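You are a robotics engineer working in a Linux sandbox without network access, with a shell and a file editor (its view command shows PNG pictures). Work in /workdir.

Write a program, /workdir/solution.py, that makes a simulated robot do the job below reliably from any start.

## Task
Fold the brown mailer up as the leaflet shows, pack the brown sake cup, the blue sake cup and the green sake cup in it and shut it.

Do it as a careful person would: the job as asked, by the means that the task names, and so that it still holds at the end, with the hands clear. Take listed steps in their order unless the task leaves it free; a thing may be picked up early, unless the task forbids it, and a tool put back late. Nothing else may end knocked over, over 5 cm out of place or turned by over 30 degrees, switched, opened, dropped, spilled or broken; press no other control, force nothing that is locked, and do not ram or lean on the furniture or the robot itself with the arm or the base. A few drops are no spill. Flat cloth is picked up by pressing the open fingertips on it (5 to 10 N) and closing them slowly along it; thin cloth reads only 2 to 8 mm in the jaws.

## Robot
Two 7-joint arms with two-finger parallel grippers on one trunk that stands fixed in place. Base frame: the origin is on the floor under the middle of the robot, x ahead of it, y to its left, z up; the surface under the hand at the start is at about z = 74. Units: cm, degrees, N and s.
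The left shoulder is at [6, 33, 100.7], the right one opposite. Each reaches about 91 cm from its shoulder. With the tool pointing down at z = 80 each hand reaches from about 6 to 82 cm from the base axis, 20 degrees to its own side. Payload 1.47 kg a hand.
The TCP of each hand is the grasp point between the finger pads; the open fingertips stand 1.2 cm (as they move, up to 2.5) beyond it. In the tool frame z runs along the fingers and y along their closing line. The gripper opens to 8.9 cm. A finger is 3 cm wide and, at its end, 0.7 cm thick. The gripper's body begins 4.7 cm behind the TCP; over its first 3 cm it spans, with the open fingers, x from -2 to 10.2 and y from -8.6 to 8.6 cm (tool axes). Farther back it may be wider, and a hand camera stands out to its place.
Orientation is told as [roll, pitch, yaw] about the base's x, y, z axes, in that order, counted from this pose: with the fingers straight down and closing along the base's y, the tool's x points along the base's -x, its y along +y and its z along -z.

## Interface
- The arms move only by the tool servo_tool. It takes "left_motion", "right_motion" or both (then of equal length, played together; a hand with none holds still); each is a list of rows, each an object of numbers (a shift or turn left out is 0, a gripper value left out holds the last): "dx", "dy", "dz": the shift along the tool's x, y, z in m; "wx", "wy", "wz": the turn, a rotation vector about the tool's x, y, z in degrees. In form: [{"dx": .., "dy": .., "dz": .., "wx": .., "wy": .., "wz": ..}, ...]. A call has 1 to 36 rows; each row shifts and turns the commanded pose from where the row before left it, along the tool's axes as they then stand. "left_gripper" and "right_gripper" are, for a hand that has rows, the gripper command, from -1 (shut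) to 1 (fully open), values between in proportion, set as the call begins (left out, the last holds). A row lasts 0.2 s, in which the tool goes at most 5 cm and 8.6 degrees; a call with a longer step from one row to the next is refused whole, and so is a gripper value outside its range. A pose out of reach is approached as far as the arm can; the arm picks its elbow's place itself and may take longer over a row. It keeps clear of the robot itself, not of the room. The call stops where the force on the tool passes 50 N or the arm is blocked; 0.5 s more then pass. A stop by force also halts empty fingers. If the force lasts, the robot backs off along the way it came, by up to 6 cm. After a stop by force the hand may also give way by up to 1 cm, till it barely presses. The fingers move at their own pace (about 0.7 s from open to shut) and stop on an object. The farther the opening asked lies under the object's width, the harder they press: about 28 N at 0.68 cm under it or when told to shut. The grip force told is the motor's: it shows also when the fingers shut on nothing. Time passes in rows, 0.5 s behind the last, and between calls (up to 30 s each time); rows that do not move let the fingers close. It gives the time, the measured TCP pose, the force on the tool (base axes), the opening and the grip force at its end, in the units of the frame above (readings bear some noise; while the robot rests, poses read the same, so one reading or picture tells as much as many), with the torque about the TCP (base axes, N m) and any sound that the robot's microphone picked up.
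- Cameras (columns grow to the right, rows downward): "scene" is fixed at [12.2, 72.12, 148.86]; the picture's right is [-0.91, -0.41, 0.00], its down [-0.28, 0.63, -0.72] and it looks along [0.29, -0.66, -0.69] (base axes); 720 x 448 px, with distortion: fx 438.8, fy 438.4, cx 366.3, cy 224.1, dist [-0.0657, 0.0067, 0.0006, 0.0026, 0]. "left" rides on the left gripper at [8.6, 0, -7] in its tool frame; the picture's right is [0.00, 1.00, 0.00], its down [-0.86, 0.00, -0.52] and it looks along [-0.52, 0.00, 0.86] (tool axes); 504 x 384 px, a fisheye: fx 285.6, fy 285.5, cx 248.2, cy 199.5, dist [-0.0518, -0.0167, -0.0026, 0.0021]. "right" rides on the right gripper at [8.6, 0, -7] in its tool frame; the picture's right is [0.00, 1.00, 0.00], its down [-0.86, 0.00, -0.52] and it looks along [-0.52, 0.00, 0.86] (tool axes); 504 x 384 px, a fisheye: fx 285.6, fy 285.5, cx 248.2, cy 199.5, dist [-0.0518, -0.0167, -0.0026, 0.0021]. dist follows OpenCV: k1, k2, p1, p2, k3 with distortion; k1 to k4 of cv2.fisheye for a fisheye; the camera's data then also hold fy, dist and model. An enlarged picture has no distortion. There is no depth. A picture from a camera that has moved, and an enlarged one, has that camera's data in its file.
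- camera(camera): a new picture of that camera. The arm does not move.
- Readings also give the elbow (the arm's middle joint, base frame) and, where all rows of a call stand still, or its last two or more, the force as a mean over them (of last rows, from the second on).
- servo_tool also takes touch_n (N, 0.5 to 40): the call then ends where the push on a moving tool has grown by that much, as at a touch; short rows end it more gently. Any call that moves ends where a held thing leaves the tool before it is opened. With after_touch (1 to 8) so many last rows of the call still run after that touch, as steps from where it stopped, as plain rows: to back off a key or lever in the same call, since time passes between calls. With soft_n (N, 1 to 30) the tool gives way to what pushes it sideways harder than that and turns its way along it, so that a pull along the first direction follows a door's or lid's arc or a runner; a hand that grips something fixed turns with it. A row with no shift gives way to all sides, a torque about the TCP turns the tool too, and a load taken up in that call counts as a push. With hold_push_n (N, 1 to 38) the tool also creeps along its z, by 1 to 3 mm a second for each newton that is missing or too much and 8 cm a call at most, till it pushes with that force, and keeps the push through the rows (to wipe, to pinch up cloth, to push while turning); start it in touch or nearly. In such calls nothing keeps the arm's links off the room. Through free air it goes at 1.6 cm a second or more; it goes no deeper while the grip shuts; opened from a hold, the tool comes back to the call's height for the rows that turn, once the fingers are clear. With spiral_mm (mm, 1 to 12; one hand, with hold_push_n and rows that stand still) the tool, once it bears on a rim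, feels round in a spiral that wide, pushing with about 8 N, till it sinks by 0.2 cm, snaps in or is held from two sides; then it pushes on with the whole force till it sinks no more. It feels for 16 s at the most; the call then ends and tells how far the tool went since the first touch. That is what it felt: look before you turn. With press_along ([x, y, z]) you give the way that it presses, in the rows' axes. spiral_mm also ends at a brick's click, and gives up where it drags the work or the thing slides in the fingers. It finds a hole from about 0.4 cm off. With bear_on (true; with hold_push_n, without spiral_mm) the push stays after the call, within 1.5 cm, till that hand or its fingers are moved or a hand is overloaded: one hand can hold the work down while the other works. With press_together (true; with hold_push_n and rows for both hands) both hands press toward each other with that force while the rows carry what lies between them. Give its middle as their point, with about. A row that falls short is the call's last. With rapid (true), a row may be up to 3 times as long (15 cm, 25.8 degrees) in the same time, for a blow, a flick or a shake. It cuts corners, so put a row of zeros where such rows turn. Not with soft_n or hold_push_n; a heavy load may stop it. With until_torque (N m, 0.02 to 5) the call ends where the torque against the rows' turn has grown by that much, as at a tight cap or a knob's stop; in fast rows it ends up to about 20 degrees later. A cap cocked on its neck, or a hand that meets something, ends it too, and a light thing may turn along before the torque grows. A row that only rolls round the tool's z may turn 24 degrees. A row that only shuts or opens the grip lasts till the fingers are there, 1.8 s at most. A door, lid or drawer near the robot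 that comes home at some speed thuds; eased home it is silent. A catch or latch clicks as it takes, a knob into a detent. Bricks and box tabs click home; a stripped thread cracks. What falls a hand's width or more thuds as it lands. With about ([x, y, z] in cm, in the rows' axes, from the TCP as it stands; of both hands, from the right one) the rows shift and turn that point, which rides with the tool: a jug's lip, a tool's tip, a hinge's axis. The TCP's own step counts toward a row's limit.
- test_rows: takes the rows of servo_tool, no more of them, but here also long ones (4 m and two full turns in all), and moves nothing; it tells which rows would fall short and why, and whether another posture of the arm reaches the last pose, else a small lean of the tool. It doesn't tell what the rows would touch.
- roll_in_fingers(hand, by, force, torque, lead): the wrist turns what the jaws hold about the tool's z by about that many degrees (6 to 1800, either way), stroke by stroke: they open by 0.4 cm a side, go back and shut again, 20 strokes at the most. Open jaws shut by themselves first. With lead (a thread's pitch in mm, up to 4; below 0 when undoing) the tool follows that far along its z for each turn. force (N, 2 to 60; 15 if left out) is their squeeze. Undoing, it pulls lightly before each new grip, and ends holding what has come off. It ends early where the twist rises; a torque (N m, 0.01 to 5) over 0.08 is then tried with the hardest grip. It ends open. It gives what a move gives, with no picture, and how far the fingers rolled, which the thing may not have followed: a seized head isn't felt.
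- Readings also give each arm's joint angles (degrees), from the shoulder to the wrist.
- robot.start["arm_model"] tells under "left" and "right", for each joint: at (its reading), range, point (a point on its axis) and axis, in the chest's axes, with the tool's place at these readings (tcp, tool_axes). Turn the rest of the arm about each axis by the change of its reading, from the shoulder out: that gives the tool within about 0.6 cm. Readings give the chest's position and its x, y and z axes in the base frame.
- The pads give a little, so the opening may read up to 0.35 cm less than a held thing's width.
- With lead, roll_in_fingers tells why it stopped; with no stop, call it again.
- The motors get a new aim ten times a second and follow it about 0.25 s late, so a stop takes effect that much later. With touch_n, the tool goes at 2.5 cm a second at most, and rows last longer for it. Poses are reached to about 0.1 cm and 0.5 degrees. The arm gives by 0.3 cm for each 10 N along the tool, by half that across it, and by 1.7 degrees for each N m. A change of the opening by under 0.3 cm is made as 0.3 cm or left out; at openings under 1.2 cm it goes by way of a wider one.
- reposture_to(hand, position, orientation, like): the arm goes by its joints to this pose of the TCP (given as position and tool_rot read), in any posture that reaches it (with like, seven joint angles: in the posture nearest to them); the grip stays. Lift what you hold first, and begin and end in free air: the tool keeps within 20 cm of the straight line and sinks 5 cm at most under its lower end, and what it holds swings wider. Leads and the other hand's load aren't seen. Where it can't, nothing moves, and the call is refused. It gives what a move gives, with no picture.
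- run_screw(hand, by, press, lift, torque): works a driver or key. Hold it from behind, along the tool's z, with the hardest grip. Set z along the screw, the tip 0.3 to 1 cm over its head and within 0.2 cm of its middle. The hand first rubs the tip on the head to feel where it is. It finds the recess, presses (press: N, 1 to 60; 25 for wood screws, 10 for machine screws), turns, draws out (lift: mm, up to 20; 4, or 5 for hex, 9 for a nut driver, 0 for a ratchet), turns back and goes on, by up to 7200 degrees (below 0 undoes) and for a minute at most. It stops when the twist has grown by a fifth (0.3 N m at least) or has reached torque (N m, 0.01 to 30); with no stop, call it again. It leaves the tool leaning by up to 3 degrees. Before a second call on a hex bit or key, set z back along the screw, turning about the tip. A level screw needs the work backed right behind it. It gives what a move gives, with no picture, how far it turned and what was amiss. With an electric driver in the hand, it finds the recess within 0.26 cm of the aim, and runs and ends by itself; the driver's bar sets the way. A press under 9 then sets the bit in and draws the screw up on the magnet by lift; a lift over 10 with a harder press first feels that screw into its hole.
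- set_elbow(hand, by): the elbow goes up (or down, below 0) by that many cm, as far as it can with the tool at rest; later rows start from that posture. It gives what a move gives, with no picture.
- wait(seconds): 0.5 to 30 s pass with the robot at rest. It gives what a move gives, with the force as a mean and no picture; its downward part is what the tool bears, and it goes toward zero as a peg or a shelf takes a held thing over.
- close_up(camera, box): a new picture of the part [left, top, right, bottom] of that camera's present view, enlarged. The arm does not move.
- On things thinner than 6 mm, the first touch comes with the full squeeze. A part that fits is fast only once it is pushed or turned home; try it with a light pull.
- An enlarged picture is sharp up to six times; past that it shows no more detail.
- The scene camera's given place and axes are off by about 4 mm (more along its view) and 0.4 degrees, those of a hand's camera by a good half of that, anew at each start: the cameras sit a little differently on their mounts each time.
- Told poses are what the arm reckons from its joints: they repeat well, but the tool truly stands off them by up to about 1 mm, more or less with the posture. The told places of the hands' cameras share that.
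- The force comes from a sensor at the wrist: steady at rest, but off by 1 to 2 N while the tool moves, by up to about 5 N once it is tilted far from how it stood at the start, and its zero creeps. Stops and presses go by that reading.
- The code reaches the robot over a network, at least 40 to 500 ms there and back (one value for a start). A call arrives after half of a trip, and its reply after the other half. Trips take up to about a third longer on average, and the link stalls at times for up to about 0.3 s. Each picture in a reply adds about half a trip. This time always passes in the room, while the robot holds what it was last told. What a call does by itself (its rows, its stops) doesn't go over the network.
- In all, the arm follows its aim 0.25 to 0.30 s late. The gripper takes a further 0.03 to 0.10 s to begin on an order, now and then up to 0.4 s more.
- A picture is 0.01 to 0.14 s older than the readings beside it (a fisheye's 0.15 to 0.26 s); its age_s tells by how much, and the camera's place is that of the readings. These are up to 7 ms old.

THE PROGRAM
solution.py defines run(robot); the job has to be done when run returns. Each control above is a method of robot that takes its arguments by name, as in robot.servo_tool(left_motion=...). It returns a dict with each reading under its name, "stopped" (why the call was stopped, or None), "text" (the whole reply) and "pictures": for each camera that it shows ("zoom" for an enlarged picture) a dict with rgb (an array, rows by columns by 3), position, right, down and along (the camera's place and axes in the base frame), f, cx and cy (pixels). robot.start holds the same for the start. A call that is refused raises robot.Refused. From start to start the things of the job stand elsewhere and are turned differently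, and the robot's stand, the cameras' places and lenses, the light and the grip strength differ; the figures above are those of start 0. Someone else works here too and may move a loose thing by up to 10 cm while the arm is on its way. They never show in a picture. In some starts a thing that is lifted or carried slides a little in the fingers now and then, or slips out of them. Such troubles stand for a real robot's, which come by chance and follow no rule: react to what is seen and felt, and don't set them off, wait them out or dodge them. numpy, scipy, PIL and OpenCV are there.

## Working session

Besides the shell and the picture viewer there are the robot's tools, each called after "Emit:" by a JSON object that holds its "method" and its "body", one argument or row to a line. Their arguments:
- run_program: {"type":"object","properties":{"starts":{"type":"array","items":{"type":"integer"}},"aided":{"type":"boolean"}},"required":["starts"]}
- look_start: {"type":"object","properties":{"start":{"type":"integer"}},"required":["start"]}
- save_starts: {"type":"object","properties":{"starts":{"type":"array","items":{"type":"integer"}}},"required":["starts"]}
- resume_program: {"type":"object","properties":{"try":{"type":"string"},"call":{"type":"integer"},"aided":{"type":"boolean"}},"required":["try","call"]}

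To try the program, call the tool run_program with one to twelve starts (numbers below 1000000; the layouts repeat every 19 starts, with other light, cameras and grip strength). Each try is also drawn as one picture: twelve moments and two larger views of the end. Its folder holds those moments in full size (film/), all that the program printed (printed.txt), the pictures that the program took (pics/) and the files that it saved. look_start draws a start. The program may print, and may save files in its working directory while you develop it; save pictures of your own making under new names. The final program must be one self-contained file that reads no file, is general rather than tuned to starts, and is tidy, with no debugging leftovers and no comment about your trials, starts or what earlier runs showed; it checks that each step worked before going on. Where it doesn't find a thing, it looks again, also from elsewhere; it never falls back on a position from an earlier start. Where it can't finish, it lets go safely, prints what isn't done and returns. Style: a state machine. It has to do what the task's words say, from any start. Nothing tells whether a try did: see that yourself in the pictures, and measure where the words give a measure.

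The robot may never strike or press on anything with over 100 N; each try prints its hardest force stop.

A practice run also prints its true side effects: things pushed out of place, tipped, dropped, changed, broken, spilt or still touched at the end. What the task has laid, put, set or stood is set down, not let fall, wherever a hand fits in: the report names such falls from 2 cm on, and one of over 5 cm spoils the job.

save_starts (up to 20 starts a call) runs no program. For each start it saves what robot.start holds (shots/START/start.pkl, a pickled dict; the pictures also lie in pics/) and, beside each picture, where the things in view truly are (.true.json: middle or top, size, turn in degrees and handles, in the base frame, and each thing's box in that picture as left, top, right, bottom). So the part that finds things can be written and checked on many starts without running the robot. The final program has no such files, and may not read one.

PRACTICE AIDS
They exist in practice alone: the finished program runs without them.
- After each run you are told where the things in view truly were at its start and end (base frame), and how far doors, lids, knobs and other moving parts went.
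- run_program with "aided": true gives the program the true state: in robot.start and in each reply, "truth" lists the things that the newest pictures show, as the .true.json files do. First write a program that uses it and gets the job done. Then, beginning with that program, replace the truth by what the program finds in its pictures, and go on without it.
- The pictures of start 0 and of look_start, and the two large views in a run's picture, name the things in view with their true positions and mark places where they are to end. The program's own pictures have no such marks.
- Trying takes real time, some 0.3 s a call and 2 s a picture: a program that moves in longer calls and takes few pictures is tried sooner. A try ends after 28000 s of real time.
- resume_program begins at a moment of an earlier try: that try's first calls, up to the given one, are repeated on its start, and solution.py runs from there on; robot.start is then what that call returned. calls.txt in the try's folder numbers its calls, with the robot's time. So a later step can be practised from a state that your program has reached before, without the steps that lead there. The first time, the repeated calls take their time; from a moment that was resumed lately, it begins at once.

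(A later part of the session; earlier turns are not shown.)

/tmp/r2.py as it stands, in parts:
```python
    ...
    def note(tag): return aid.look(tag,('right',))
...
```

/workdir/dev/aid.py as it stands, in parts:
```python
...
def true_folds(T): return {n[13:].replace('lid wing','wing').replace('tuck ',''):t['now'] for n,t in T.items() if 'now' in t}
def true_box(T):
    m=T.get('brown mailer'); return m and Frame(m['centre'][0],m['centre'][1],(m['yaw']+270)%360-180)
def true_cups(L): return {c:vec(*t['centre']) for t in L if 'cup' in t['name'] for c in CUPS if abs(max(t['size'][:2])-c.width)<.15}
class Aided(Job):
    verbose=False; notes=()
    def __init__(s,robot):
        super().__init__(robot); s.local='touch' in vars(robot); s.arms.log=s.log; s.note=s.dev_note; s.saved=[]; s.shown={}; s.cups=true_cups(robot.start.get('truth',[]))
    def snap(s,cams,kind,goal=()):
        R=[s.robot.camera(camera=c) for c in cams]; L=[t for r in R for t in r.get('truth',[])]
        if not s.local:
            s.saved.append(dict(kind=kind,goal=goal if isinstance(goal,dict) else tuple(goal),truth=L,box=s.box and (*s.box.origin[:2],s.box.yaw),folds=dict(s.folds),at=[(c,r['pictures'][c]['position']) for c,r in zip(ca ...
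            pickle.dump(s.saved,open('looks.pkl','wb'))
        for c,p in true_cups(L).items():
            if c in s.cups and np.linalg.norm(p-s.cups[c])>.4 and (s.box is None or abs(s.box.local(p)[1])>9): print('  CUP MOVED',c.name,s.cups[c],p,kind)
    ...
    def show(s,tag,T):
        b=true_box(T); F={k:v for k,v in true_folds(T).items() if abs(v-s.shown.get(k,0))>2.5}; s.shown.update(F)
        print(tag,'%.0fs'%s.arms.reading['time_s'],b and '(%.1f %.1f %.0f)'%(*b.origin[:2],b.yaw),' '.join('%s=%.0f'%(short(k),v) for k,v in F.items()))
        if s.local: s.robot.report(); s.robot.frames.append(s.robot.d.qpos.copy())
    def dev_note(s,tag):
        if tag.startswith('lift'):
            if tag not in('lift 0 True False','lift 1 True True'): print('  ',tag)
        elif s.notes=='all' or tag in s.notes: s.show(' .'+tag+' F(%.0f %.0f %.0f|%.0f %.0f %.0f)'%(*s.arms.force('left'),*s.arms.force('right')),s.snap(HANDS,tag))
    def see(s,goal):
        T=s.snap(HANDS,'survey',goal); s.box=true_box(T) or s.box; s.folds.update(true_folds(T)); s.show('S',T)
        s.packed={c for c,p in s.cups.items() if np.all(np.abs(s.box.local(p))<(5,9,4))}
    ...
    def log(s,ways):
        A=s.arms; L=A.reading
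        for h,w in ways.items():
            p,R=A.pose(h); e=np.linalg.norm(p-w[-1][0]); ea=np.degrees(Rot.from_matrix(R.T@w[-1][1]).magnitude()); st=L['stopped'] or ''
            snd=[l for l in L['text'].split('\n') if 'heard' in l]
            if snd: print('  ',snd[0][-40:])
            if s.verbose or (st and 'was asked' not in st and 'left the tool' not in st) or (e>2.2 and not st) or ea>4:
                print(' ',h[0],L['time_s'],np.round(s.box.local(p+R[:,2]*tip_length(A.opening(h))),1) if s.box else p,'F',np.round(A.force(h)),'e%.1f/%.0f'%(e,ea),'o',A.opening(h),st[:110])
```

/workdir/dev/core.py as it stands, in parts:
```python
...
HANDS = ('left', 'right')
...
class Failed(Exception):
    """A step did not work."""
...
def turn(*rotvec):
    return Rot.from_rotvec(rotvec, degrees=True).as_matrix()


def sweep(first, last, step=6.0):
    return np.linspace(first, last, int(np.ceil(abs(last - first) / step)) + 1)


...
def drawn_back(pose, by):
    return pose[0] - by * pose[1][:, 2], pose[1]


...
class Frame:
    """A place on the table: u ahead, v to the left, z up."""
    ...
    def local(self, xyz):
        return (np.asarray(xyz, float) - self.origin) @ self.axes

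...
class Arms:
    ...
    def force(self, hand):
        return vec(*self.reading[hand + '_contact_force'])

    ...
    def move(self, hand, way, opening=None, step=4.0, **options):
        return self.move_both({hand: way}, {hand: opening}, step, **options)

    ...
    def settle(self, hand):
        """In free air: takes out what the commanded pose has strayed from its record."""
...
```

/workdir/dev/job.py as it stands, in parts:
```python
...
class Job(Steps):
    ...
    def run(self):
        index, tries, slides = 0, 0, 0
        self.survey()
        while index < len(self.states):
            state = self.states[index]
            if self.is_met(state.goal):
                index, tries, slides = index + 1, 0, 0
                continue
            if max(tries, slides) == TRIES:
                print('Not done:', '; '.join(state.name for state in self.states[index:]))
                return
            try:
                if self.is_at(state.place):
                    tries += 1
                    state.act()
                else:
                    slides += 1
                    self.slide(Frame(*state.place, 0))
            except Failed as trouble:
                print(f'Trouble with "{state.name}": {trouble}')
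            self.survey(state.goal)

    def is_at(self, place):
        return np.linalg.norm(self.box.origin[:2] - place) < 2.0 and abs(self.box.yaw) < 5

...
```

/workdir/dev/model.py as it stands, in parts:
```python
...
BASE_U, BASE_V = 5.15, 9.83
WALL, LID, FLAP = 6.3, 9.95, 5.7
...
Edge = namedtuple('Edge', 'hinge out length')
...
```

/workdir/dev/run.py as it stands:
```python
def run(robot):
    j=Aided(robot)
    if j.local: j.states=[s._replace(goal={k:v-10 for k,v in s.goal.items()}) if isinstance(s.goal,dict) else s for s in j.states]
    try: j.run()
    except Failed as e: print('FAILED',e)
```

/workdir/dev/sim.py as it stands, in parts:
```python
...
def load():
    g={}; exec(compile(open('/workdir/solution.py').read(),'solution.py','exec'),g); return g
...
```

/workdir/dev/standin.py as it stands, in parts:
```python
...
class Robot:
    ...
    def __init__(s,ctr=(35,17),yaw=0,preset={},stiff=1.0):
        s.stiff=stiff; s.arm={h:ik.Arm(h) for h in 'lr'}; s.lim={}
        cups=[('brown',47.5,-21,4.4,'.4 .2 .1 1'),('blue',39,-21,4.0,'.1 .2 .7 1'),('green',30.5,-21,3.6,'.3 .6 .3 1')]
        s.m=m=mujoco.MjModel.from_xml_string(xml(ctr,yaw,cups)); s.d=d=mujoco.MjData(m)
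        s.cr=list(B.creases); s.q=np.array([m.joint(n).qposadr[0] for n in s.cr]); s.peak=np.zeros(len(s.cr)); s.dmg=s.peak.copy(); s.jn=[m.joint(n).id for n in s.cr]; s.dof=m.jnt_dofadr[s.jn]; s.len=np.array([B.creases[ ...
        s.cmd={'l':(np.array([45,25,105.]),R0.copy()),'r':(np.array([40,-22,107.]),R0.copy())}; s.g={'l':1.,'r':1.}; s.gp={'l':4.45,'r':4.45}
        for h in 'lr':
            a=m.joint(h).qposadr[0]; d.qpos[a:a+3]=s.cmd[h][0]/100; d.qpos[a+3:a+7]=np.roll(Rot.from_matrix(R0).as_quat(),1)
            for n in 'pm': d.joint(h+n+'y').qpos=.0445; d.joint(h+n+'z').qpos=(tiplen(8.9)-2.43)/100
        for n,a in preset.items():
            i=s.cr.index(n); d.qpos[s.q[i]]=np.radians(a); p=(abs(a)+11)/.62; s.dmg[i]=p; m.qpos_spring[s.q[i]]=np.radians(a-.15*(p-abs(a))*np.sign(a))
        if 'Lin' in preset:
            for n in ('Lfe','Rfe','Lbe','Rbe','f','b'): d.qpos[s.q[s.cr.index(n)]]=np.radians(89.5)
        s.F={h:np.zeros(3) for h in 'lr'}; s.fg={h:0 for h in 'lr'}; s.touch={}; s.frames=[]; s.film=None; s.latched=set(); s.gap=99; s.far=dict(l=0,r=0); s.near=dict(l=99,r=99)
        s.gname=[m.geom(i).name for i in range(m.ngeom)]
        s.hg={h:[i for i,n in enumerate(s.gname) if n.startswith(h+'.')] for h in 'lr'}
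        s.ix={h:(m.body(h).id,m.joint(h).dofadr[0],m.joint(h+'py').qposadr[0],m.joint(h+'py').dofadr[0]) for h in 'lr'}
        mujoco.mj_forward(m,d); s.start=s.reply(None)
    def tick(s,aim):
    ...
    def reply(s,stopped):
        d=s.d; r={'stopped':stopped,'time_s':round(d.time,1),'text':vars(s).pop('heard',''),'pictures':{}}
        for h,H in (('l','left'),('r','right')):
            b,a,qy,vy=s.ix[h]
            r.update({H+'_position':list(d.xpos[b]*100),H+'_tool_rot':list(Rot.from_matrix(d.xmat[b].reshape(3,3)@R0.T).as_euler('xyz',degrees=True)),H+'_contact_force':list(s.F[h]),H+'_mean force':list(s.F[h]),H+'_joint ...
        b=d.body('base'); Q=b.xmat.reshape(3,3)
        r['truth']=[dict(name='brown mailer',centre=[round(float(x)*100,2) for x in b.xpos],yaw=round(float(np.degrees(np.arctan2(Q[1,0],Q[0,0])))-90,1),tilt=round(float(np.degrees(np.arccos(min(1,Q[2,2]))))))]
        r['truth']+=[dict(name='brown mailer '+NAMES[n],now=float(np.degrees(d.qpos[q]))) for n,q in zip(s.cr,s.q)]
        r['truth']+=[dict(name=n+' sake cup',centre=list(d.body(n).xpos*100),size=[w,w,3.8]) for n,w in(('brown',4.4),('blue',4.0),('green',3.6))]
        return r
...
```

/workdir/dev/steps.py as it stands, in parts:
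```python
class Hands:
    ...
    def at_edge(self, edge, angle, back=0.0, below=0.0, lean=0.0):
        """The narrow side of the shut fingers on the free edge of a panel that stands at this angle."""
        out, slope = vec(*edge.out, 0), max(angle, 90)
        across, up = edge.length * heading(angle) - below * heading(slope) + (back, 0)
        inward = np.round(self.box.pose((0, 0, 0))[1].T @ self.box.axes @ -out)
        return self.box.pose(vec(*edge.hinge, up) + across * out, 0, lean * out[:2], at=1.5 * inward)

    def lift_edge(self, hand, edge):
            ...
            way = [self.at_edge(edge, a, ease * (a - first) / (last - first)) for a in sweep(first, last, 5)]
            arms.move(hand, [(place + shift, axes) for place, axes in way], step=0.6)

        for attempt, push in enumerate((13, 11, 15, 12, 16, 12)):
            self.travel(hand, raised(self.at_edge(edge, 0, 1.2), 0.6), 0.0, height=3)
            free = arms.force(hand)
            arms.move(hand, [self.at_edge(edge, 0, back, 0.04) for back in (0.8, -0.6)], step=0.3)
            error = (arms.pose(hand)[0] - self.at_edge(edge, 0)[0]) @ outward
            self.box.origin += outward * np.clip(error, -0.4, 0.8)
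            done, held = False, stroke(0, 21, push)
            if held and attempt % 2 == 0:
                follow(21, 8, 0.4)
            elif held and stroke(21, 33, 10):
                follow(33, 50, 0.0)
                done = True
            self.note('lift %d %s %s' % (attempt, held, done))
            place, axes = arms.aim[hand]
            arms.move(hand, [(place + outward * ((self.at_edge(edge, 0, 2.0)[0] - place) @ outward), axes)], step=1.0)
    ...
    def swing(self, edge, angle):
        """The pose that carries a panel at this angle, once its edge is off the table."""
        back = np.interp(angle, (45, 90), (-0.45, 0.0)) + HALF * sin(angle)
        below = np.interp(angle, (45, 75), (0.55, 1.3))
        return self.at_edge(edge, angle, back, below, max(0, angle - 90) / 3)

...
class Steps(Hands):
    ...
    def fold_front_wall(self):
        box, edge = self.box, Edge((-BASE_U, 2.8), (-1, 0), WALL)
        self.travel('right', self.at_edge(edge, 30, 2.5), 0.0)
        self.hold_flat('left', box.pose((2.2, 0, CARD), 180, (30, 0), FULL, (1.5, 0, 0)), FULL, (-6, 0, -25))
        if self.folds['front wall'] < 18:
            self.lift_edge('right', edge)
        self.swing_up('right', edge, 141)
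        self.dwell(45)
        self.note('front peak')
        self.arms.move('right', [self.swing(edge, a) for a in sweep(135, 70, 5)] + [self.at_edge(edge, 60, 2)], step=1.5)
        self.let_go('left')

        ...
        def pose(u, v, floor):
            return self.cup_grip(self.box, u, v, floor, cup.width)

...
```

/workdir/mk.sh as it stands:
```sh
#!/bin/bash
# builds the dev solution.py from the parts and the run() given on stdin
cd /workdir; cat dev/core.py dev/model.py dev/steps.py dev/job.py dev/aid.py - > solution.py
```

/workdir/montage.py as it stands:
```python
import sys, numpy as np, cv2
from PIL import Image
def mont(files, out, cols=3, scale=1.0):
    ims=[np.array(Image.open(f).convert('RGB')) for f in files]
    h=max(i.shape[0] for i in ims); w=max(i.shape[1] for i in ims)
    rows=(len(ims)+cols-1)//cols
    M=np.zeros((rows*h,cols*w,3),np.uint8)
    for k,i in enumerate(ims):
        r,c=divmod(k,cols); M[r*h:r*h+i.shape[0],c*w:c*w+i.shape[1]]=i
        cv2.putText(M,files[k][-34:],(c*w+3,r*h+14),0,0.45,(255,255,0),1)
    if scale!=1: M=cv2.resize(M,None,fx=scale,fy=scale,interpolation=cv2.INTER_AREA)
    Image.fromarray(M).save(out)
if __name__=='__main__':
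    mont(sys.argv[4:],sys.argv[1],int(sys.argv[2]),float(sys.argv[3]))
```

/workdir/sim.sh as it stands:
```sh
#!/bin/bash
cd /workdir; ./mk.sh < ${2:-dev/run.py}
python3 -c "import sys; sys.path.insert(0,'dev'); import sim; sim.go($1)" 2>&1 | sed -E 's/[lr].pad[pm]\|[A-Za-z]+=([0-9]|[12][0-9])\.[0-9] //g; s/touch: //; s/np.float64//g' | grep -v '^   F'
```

View /workdir/tmp/m.png

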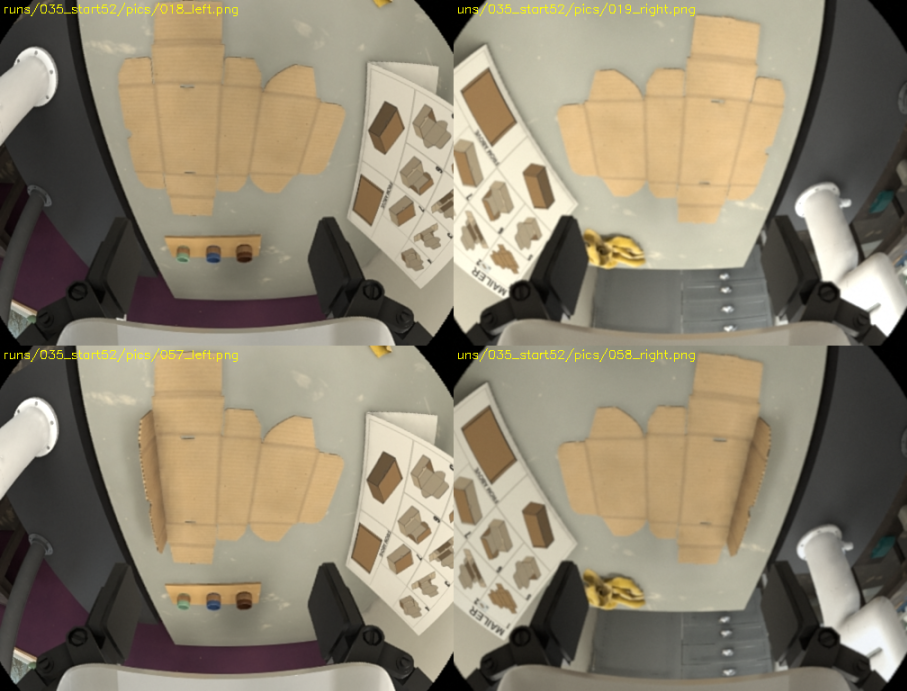

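```bash
cd /workdir && python3 - <<'E'
s=open('dev/steps.py').read()
s=s.replace('''            self.box.origin += outward * np.clip(error, -0.4, 0.8)
''','''            if (arms.force(hand) - free) @ outward < 1.5:
                raise Failed('the fingertip finds no edge')
            self.box.origin += outward * np.clip(error, -0.4, 0.8)
            self.note('lift edge %.2f %.1f' % (error, (arms.force(hand) - free) @ outward))
''')
open('dev/steps.py','w').write(s)
s=open('dev/aid.py').read()
s=s.replace("T=s.snap(HANDS,'survey',goal); s.box=true_box(T) or s.box; s.folds.update(true_folds(T)); s.show('S',T)","T=s.snap(HANDS+('scene',),'survey',goal); s.box=true_box(T) or s.box\n        if isinstance(goal,dict) and s.acted: s.folds.update({k:v+8 for k,v in goal.items()})\n        s.acted=False; s.folds.update(true_folds(T)); s.show('S',T)")
s=s.replace("    verbose=False; notes=()\n","    verbose=False; notes=(); acted=False\n    def is_at(s,place):\n        s.acted=super().is_at(place); return s.acted\n")
s=s.replace("        if tag.startswith('lift'):\n            if tag not in('lift 0 True False','lift 1 True True'): print('  ',tag)","        if tag.startswith('lift'):\n            if tag not in('lift 0 True False','lift 1 True True'): print('  ',tag,end=' ')")
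s=s.replace("            if s.verbose or (st and","            s.count=getattr(s,'count',0)\n            if s.count>12: continue\n            if s.verbose or (st and").replace("                print(' ',h[0],L['time_s']","                s.count+=not s.verbose; print(' ',h[0],L['time_s']")
open('dev/aid.py','w').write(s)
s=open('dev/job.py').read()
s=s.replace("""print('Not done:', '; '.join(state.name for state in self.states[index:]))""","""print('Not done:', '; '.join(state.name for state in self.states[index:index+1]))""")
open('dev/job.py','w').write(s)
E
./mk.sh < dev/run.py
```

```text
(no output)
```

Emit:
{"method": "run_program", "body": {
  "starts": [52],
  "aided": true
}}

```text
start 52: the program ran to its end; ended at 372 s after 148 calls; force stops 0; side effects: none; picture: runs/036_start52/film.png
truly, at the start (base frame, cm): brown mailer middle [30.3, 17.7, 74.1], turned -101.0 degrees; sake cup middle [46.7, -20.0, 76.8], turned -87.0 degrees; brown mailer inside top [30.7, 17.6, 74.3], turned -101.0 degrees; sake cup middle [38.2, -20.4, 76.8], turned -87.0 degrees; sake cup middle [29.7, -20.8, 76.8], turned -87.0 degrees; brown mailer tuck flap middle [54.1, 13.1, 74.1], turned to -0.0 degrees (shut 90.0, open 0.0); brown mailer left lid wing middle [48.6, 25.4, 74.1], turned to 0.0 degrees (shut 90.0, open 0.0); mailer leaflet middle [78.0, 15.1, 87.3], turned -77.0 degrees; brown mailer lid middle [46.5, 14.6, 74.1], turned to -0.0 degrees (shut 90.0, open 0.0); brown mailer left back ear middle [40.6, 27.7, 74.1], turned to 0.0 degrees (shut 90.0, open 0.0); brown mailer back wall middle [38.5, 16.1, 74.1], turned to -0.0 degrees (shut 90.0, open 0.0); order board middle [38.2, -20.4, 74.4], turned -87.0 degrees; brown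 mailer right lid wing middle [44.3, 3.8, 74.1], turned to 0.0 degrees (shut 90.0, open 0.0); brown mailer left outer wall middle [32.8, 30.5, 74.1], turned to -0.0 degrees (shut 90.0, open 0.0); brown mailer left wall top middle [33.5, 33.9, 74.1], turned to -0.0 degrees (shut 90.0, open 0.0); brown mailer right back ear middle [36.1, 4.6, 74.1], turned to 0.0 degrees (shut 90.0, open 0.0)
truly, at the end (base frame, cm): brown mailer middle [35.2, 16.1, 74.1], turned -90.0 degrees; sake cup middle [46.7, -20.0, 76.8], turned -87.0 degrees; brown mailer inside top [35.6, 16.1, 74.3], turned -90.0 degrees; sake cup middle [38.2, -20.4, 76.8], turned -87.0 degrees; sake cup middle [29.7, -20.8, 76.8], turned -87.0 degrees; brown mailer tuck flap middle [42.5, 16.1, 92.8], turned to 30.9 degrees (shut 90.0, open 0.0); brown mailer right lid wing middle [42.5, 5.1, 85.2], turned to 0.1 degrees (shut 90.0, open 0.0); brown mailer left lid wing middle [42.5, 27.1, 85.2], turned to 0.1 degrees (shut 90.0, open 0.0); brown mailer lid middle [42.5, 16.1, 85.2], turned to 0.7 degrees (shut 90.0, open 0.0); brown mailer right back ear middle [41.0, 4.4, 77.1], turned to -1.1 degrees (shut 90.0, open 0.0); brown mailer left back ear middle [41.0, 27.9, 77.1], turned to -1.1 degrees (shut 90.0, open 0.0); brown mailer right front ear middle [27.8, 4.4, 76.1], turned to -0.0 degrees (shut 90.0, open 0.0); brown mailer left front ear middle [27.8, 27.9, 76.1], turned to -0.0 degrees (shut 90.0, open 0.0); brown mailer right wall top middle [35.2, -0.4, 74.2], turned to -0.1 degrees (shut 90.0, open 0.0); brown mailer left wall top middle [35.3, 32.6, 74.2], turned to 0.1 degrees (shut 90.0, open 0.0); brown mailer right outer wall middle [35.2, 3.1, 74.2], turned to 0.0 degrees (shut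 90.0, open 0.0)
truly, parts that move: brown mailer tuck flap turns from 90 (shut) to 0 (open) degrees: -0 at the start, -0 to 67.5 on the way, 30.9 at the end; brown mailer left lid wing turns from 90 (shut) to 0 (open) degrees: 0 at the start, 0 to 0.1 on the way, 0.1 at the end; brown mailer lid turns from 90 (shut) to 0 (open) degrees: -0 at the start, -0 to 12.6 on the way, 0.7 at the end; brown mailer left back ear turns from 90 (shut) to 0 (open) degrees: 0 at the start, -5.6 to 0 on the way, -1.1 at the end; brown mailer back wall turns from 90 (shut) to 0 (open) degrees: -0 at the start, -0 to 138.4 on the way, 78.8 at the end; brown mailer right lid wing turns from 90 (shut) to 0 (open) degrees: 0 at the start, 0 to 0.1 on the way, 0.1 at the end; brown mailer left outer wall turns from 90 (shut) to 0 (open) degrees: -0 at the start, -0 to -0 on the way, 0 at the end; brown mailer left wall top turns from 90 (shut) to 0 (open) degrees: -0 at the start, -0 to 0.1 on the way, 0.1 at the end
S 10s (30.3 17.7 -11) 
S 32s (34.8 17.5 -3) 
   lift edge -0.10 7.1    lift edge -0.03 6.3   r 73.1 [-7.3  3.   5.2] F [-3.  1.  2.] e4.6/17 o 0.0 
  r 120.0 [-7.3  2.9  5.2] F [-2.  1.  2.] e4.5/0 o 0.0 
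  r 131.6 [ 11.4 -15.6  28.5] F [-0.  0. -0.] e4.5/0 o 0.0 
S 134s (38.4 17.1 -6) 
S 155s (35.5 16.2 0) 
   lift edge 0.04 12.6    lift edge -0.08 8.7 S 212s (35.5 16.2 0) 
S 323s (35.4 16.2 0) flap=31
Trouble with "fold in the left ears": the card is not between the fingers
S 339s (35.3 16.2 0) 
Trouble with "fold in the left ears": the card is not between the fingers
S 355s (35.3 16.1 0) 
Trouble with "fold in the left ears": the card is not between the fingers
S 372s (35.2 16.1 0) 
Not done: fold in the left ears
```

```bash
cd /workdir && sed -n '20,62p' runs/036_start52/calls.txt | tr '\n' ';' | cut -c1-900; echo; ls runs/036_start52/film; python3 montage.py tmp/m.png 3 0.6 $(ls runs/036_start52/film/*scene* 2>/dev/null | sed -n '2,4p')
```

```text
20 43.7 s servo_tool;21 45.1 s servo_tool;22 45.9 s servo_tool;23 46.7 s servo_tool;24 48.1 s servo_tool;25 50.3 s servo_tool;26 53.2 s servo_tool;27 54.6 s servo_tool;28 55.6 s servo_tool;29 57.0 s servo_tool;30 59.1 s servo_tool;31 61.9 s servo_tool;32 63.9 s servo_tool;33 65.5 s servo_tool;34 67.1 s servo_tool;35 68.5 s servo_tool;36 73.1 s servo_tool;37 96.2 s wait;38 119.2 s wait;39 120.0 s servo_tool;40 121.4 s servo_tool;41 125.8 s servo_tool;42 131.6 s servo_tool;43 132.6 s servo_tool;44 134.4 s servo_tool;45 134.4 s camera;46 134.5 s camera;47 134.6 s camera;48 138.2 s servo_tool;49 139.0 s servo_tool;50 142.4 s servo_tool;51 143.8 s servo_tool;52 147.2 s servo_tool;53 148.8 s servo_tool;54 151.1 s servo_tool;55 153.3 s servo_tool;56 155.1 s servo_tool;57 155.2 s camera;58 155.3 s camera;59 155.3 s camera;60 161.6 s servo_tool;61 165.7 s servo_tool;62 166.5 s servo_tool;

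00_0s.png
01_18s.png
02_39s.png
03_56s.png
04_73s.png
05_133s.png
06_151s.png
07_187s.png
08_212s.png
09_282s.png
10_339s.png
11_372s.pngTraceback (most recent call last):
  File "/workdir/montage.py", line 14, in <module>
    mont(sys.argv[4:],sys.argv[1],int(sys.argv[2]),float(sys.argv[3]))
    ~~~~^^^^^^^^^^^^^^^^^^^^^^^^^^^^^^^^^^^^^^^^^^^^^^^^^^^^^^^^^^^^^^
  File "/workdir/montage.py", line 5, in mont
    h=max(i.shape[0] for i in ims); w=max(i.shape[1] for i in ims)
ValueError: max() iterable argument is empty
```

```bash
cd /workdir && ls runs/035_start52/film | tr '\n' ' '; python3 montage.py tmp/m.png 2 0.8 runs/036_start52/film/04_73s.png runs/035_start52/film/$(ls runs/035_start52/film | sed -n 4p)
```

```text
00_0s.png 01_23s.png 02_39s.png 03_56s.png 04_68s.png 05_123s.png 06_141s.png 07_167s.png 08_187s.png 09_251s.png 10_279s.png 11_326s.png 
```

View /workdir/tmp/m.png

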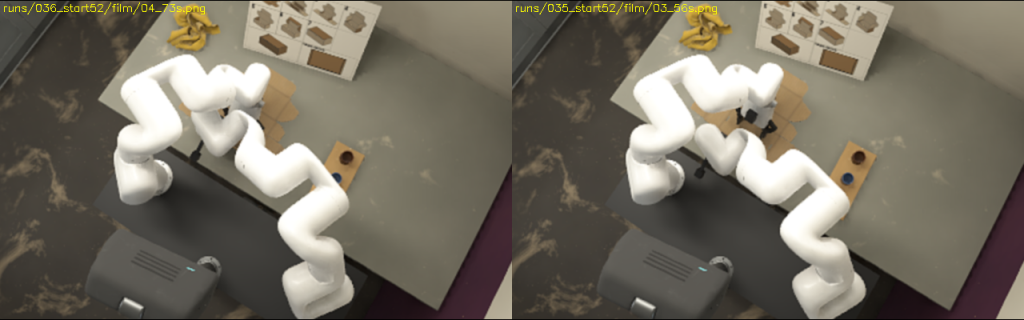

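```bash
cd /workdir && cat dev/ik.py; python3 -c "
import pickle,numpy as np
s=pickle.load(open('shots/0/start.pkl','rb')); m=s['arm_model']['left']
print(type(m), m.keys() if isinstance(m,dict) else len(m)); print(str(m)[:1100])"
```

```text
import numpy as np,pickle
from scipy.spatial.transform import Rotation as Rot
M=pickle.load(open('/workdir/shots/0/start.pkl','rb'))['arm_model']
class Arm:
    def __init__(s,h):
        m=M['left' if h=='l' else 'right']; s.at=np.radians(m['at']); s.q=s.at.copy(); s.lo,s.hi=np.radians(m['range']).T
        s.P=np.array(m['point'])+[0,0,100.7]; s.A=np.array(m['axis']); s.A/=np.linalg.norm(s.A,axis=1)[:,None]; s.t=np.array(m['tcp'])+[0,0,100.7]; s.T=np.array(m['tool_axes']).T
    def fk(s,q):
        R=np.eye(3); t=np.zeros(3); P=[];A=[]
        Qs=Rot.from_rotvec(s.A*(q-s.at)[:,None]).as_matrix()
        for p,a,Q in zip(s.P,s.A,Qs):
            P.append(R@p+t); A.append(R@a); t=t+R@(p-Q@p); R=R@Q
        return R@s.t+t,R@s.T,np.array(P),np.array(A)
    def go(s,p,R):
        for i in range(14):
            x,Q,P,A=s.fk(s.q); e=np.r_[(p-x)/30,Rot.from_matrix(R@Q.T).as_rotvec()]
            J=np.vstack([np.cross(A,x-P).T/30,A.T]); Ji=J.T@np.linalg.inv(J@J.T+1e-4*np.eye(6))
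            g=np.clip((s.lo+.35-s.q)/.35,0,2)-np.clip((s.q-s.hi+.35)/.35,0,2); g[2]-=.1*s.q[2]
            dq=Ji@e+(np.eye(7)-Ji@J)@g*(.06 if i<8 else 0); s.q=np.clip(s.q+dq*min(1,.3/(abs(dq).max()+1e-9)),s.lo,s.hi)
        s.elbow=P[3]; return np.linalg.norm(e[:3])*30+np.linalg.norm(e[3:])*15
<class 'dict'> dict_keys(['at', 'range', 'point', 'axis', 'slides', 'tcp', 'tool_axes'])
{'at': [32.21, -6.39, -2.71, 110.61, -0.34, 75.8, -150.34], 'range': [[-175.0, 175.0], [-116.0, 118.0], [-175.0, 175.0], [-3.0, 181.0], [-175.0, 175.0], [-95.0, 178.0], [-175.0, 175.0]], 'point': [[6.0, 33.0, 0.0], [6.0, 33.0, 0.0], [3.24, 34.74, 29.12], [7.78, 32.17, 29.7], [38.33, 14.87, 28.79], [38.33, 14.87, 28.79], [44.94, 11.13, 19.09]], 'axis': [[0.0, 0.0, -1.0], [0.533, 0.8461, 0.0], [0.0942, -0.0593, -0.9938], [0.4926, 0.8702, -0.0053], [-0.8429, 0.4786, 0.2458], [0.4939, 0.8695, 0.0005], [0.0002, -0.0007, 1.0]], 'slides': [False, False, False, False, False, False, False], 'tcp': [44.93, 11.14, 4.11], 'tool_axes': [[-1.0, -0.0011, 0.0002], [-0.0011, 1.0, 0.0007], [-0.0002, 0.0007, -1.0]]}
```

```bash
cd /workdir && python3 - <<'E'
s=open('dev/standin.py').read()
s=s.replace("H+'_joint angles':[]","H+'_joint angles':list(np.degrees(s.arm[h].q))").replace("mujoco.mj_forward(m,d); s.start=s.reply(None)","mujoco.mj_forward(m,d); s.start=s.reply(None); s.start['arm_model']=ik.M")
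open('dev/standin.py','w').write(s)
s=open('dev/aid.py').read()
s=s.replace("class Aided(Job):",'''def arm_line(m,q):
    R=np.eye(3); t=np.zeros(3); P=[]; A=[]
    for p,a,d in zip(np.array(m['point']),np.array(m['axis']),np.array(q)-m['at']):
        Q=turn(*a/np.linalg.norm(a)*d); P.append(R@p+t); A.append(R@a); t=t+R@(p-Q@p); R=R@Q
    tcp=R@m['tcp']+t; K=[P[0]-[0,0,26],P[0],P[2],P[3],P[4]+A[4]*((P[3]-P[4])@A[4]),P[4],P[6],P[6]+(tcp-P[6])*.4]
    return np.vstack([np.linspace(a,b,12) for a,b in zip(K,K[1:])])
class Aided(Job):
    clear=(99,)''')
s=s.replace("        A=s.arms; L=A.reading\n","        A=s.arms; L=A.reading\n        P,Q=[arm_line(s.robot.start['arm_model'][h],L[h+'_joint angles']) for h in HANDS]; D=np.linalg.norm(P[:,None]-Q,axis=2); i,k=np.unravel_index(D.argmin(),D.shape)\n        s.clear=min(s.clear,(round(D.min(),1),'t%.0f L%d R%d'%(L['time_s'],i//12,k//12)))\n")
s=s.replace("for k,v in F.items()))\n","for k,v in F.items()),'arms %.1f %s'%s.clear if s.clear[0]<19 else ''); s.clear=(99,)\n")
s=s.replace("st[:110])","st[:110],'' if s.verbose else [l for l in L['text'].split('\\n') if not l.startswith(('left_','right_','time','chest'))][:3])")
open('dev/aid.py','w').write(s)
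E
./sim.sh "ctr=(34.8,17.5),yaw=-3,views=None" | grep -v '^  ' | cut -c1-200
```

```text
S 10s (34.8 17.5 -3)  
S 151s (34.0 17.6 -1) b=83 arms 17.6 t135 L6 R6
S 164s (42.0 19.9 0) f=87 b=72 
S 199s (42.0 19.8 0) Lfe=83 Lbe=75 flap=23 
S 234s (42.0 19.9 0) Rfe=83 Rbe=75 
S 263s (42.0 20.0 0) Rout=47 
S 308s (41.7 20.0 0) Rfe=89 Rbe=89 b=87 Rin=88 Rtop=93 Rout=89 
S 323s (46.0 6.0 0) f=89 
S 353s (46.0 6.0 0) Lfe=86 Lbe=81 Lout=46 Rtop=88 
S 396s (46.0 5.9 0) Lfe=89 Lbe=89 Lin=88 Ltop=92 Lout=89 arms 15.7 t369 L6 R6
S 410s (42.0 7.0 0) f=85 
S 438s (42.0 7.0 0)  
S 465s (42.0 7.0 0) Ltop=90 
S 491s (42.0 7.0 0)  
S 517s (41.7 7.1 0) flap=80 arms 18.2 t506 L6 R6
S 554s (41.5 7.3 0) Rw=92 
S 590s (41.5 7.3 0) flap=76 Lw=93 
S 630s (41.3 6.8 -0) flap=99 lid=72 b=90 arms 17.5 t620 L6 R6
S 652s (41.3 6.7 -0) flap=95 Rw=90 lid=80 arms 17.4 t641 L6 R6
```

```bash
cd /workdir && python3 - <<'E'
s=open('dev/aid.py').read()
s=s.replace("        s.acted=False; s.folds.update(true_folds(T))","        e=T.get('brown mailer left front ear')\n        if e and abs(e['now'])<3: s.folds['front wall']=np.degrees(np.arctan2(e['centre'][2]-74.14,-s.box.local(e['centre'])[0]-BASE_U))\n        s.acted=False; s.folds.update(true_folds(T))")
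s=s.replace("print('  ',tag,end=' ')","print('  ',tag)").replace("if tag not in('lift 0 True False','lift 1 True True')","if tag not in('lift 0 True False','lift 1 True True') and not(tag.startswith('lift edge') and abs(float(tag.split()[2]))<.2)")
open('dev/aid.py','w').write(s)
s=open('dev/steps.py').read()
s=s.replace("Edge((-BASE_U, 2.8), (-1, 0), WALL)","Edge((-BASE_U, -2.8), (-1, 0), WALL)")
open('dev/steps.py','w').write(s)
E
cat > /tmp/r2.py <<'E'
def run(robot):
    j=Aided(robot); j.box=Frame(34.8,17.5,-3); A=j.arms; edge=Edge((-BASE_U,2.8),(-1,0),WALL)
    A.move('right',[j.swing(edge,a) for a in sweep(8,141,5)],step=.8); print(j.clear,A.reading['text'][:420],[A.reading[h+'_joint angles'] for h in HANDS])
    A.aim['right']=A.pose('right'); A.move('right',[j.at_edge(edge,60,2)]); A.settle('right'); A.move('left',[drawn_back(A.aim['left'],4)])
    j.run()
E
./sim.sh "ctr=(34.8,17.5),yaw=-3,views=None" | head -8 | cut -c1-200; ./mk.sh < /tmp/r2.py
```

```text
Traceback (most recent call last):
  File "<string>", line 1, in <module>
    import sys; sys.path.insert(0,'dev'); import sim; sim.go(ctr=(34.8,17.5),yaw=-3,views=None)
                                                      ~~~~~~^^^^^^^^^^^^^^^^^^^^^^^^^^^^^^^^^^^
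  File "/workdir/dev/sim.py", line 7, in go
    try: load()['run'](r)
         ~~~~~~~~~~~~~^^^
  File "solution.py", line 837, in run
```

Emit:
{"method": "resume_program", "body": {
  "try": "036_start52",
  "call": 35,
  "aided": true
}}

```text
start 52: the program ran to its end; ended at 1036 s after 426 calls; force stops 0; side effects: none; picture: runs/037_start52/film.png
truly, at the start (base frame, cm): brown mailer middle [30.3, 17.7, 74.1], turned -101.0 degrees; sake cup middle [46.7, -20.0, 76.8], turned -87.0 degrees; brown mailer inside top [30.7, 17.6, 74.3], turned -101.0 degrees; sake cup middle [38.2, -20.4, 76.8], turned -87.0 degrees; sake cup middle [29.7, -20.8, 76.8], turned -87.0 degrees; brown mailer tuck flap middle [54.1, 13.1, 74.1], turned to -0.0 degrees (shut 90.0, open 0.0); brown mailer left lid wing middle [48.6, 25.4, 74.1], turned to 0.0 degrees (shut 90.0, open 0.0); mailer leaflet middle [78.0, 15.1, 87.3], turned -77.0 degrees; brown mailer lid middle [46.5, 14.6, 74.1], turned to -0.0 degrees (shut 90.0, open 0.0); brown mailer left back ear middle [40.6, 27.7, 74.1], turned to 0.0 degrees (shut 90.0, open 0.0); brown mailer back wall middle [38.5, 16.1, 74.1], turned to -0.0 degrees (shut 90.0, open 0.0); order board middle [38.2, -20.4, 74.4], turned -87.0 degrees; brown mailer right lid wing middle [44.3, 3.8, 74.1], turned to 0.0 degrees (shut 90.0, open 0.0); brown mailer left outer wall middle [32.8, 30.5, 74.1], turned to -0.0 degrees (shut 90.0, open 0.0); brown mailer left wall top middle [33.5, 33.9, 74.1], turned to -0.0 degrees (shut 90.0, open 0.0); brown mailer right back ear middle [36.1, 4.6, 74.1], turned to 0.0 degrees (shut 90.0, open 0.0)
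truly, at the end (base frame, cm): brown mailer middle [41.8, 7.1, 74.1], turned -90.0 degrees; brown mailer left wall top middle [41.8, 16.6, 80.4], turned to 94.0 degrees (shut 90.0, open 0.0); brown mailer right wall top middle [41.7, -2.5, 80.4], turned to 93.8 degrees (shut 90.0, open 0.0); brown mailer left lid wing middle [42.0, 15.6, 77.9], turned to 94.7 degrees (shut 90.0, open 0.0); brown mailer right lid wing middle [41.9, -1.4, 77.9], turned to 94.7 degrees (shut 90.0, open 0.0); brown mailer left outer wall middle [41.8, 16.9, 77.3], turned to 89.6 degrees (shut 90.0, open 0.0); brown mailer right outer wall middle [41.7, -2.8, 77.3], turned to 89.6 degrees (shut 90.0, open 0.0); brown mailer left inner wall middle [41.8, 16.2, 77.3], turned to 85.3 degrees (shut 90.0, open 0.0); brown mailer right inner wall middle [41.7, -2.1, 77.3], turned to 85.6 degrees (shut 90.0, open 0.0); brown mailer lid middle [41.8, 7.1, 80.2], turned to 91.4 degrees (shut 90.0, open 0.0); brown mailer front wall middle [36.6, 7.1, 77.3], turned to 89.2 degrees (shut 90.0, open 0.0); order board middle [38.2, -20.4, 74.4], turned -87.0 degrees; brown mailer back wall middle [46.9, 7.0, 77.3], turned to 91.2 degrees (shut 90.0, open 0.0); mailer leaflet middle [78.0, 15.1, 87.3], turned -77.0 degrees
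truly, parts that move: brown mailer tuck flap turns from 90 (shut) to 0 (open) degrees: -0 at the start, -0 to 138.5 on the way, 88.2 at the end; brown mailer left lid wing turns from 90 (shut) to 0 (open) degrees: 0 at the start, -0.7 to 164.3 on the way, 94.7 at the end; brown mailer lid turns from 90 (shut) to 0 (open) degrees: -0 at the start, -3 to 91.5 on the way, 91.4 at the end; brown mailer left back ear turns from 90 (shut) to 0 (open) degrees: 0 at the start, -5.5 to 136.2 on the way, 89.4 at the end; brown mailer back wall turns from 90 (shut) to 0 (open) degrees: -0 at the start, -0 to 138.3 on the way, 91.2 at the end; brown mailer right lid wing turns from 90 (shut) to 0 (open) degrees: 0 at the start, 0 to 164.9 on the way, 94.7 at the end; brown mailer left outer wall turns from 90 (shut) to 0 (open) degrees: -0 at the start, -0 to 90.4 on the way, 89.6 at the end; brown mailer left wall top turns from 90 (shut) to 0 (open) degrees: -0 at the start, -0.1 to 99.4 on the way, 94 at the end
(np.float64(12.7), 't76 L4 R4') time_s: 75.9
left_position: [36.18, 17.42, 76.01]
left_tool_rot: [0.1, -28.8, 177.2]
left_contact_force: [3.9, 0.3, 22.1]
left_ft_torque: [0.04, -0.41, -0.01]
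left_opening: 8.93
left_finger_force: 0.5
left_joint angles: [44.4, 20.3, -22.7, 130.4, 19.1, 60.3, 4.4]
left_elbow: [17.9, 24.2, 126.52]
right_position: [31.17, 20.53, 79.4]
right_tool_rot: [0.2, -16.9, -3.2]
right_contact_force: [-4.4, -2.6, 6.0]
right_ft_tor [[44.4, 20.3, -22.7, 130.4, 19.1, 60.3, 4.4], [24.6, 50.6, 57.4, 99.4, -67.8, 64.2, -67.6]]
S 92s (34.7 17.5 -3)  arms 12.6 t77 L4 R4
S 179s (34.7 17.5 -3)  arms 13.0 t116 L6 R6
S 236s (34.8 17.5 -3)  arms 14.9 t221 L6 R6
S 348s (34.7 17.5 -2) flap=30 arms 17.4 t283 L6 R6
S 367s (41.9 19.9 0)  
S 425s (41.8 19.9 0) Lbe=79 Lfe=84 
S 484s (41.8 20.0 0) Rbe=79 Rfe=85 
S 538s (41.9 19.9 0) Rtop=6 Rout=51 
   heard: click
S 596s (41.8 20.0 0) Rtop=94 Rout=90 Rin=85 Rbe=89 Rfe=89 
S 616s (46.0 5.9 0)  
S 668s (46.1 5.8 0) Ltop=10 Lbe=85 
   heard: click
S 728s (46.1 5.8 0) Ltop=94 Lout=90 Lin=85 Lbe=89 b=89 arms 15.6 t687 L6 R6
S 746s (41.6 7.0 0) f=90 
S 781s (41.6 7.0 0)  
S 815s (41.6 7.0 0)  
S 848s (41.6 7.0 0)  
S 881s (41.9 7.0 0) flap=78 arms 18.0 t865 L6 R6
S 932s (42.1 7.1 0) Rw=95 
S 980s (41.8 7.1 0) Lw=95 
S 1036s (41.8 7.1 0) lid=91 flap=88 arms 17.4 t1018 L6 R6
```

```bash
cd /workdir
cat > /tmp/v1.py <<'E'
import numpy as np,cv2,glob
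fs=['shots/14/pics/000_left.png','shots/15/pics/000_left.png','shots/17/pics/000_left.png','shots/16/pics/000_left.png']
P=sorted(glob.glob('runs/037_start52/pics/*left.png')); print(len(P))
fs+=[P[i] for i in (5,8,14,-1)]
I=[]
for f in fs:
    b=cv2.GaussianBlur(cv2.imread(f).astype('f4'),(0,0),.7); c=np.log((b[...,2]+6)/(b[...,0]+6))
    I.append(cv2.applyColorMap((np.clip((c+.1)/.9,0,1)*255).astype('u1'),cv2.COLORMAP_TURBO))
O=[cv2.imread(f) for f in fs[4:]]
M=np.vstack([np.hstack(I[:4]),np.hstack(I[4:]),np.hstack(O)]); cv2.imwrite('tmp/m.png',cv2.resize(M,None,fx=.72,fy=.72,interpolation=cv2.INTER_AREA))
E
python3 /tmp/v1.py
```

```text
20
```

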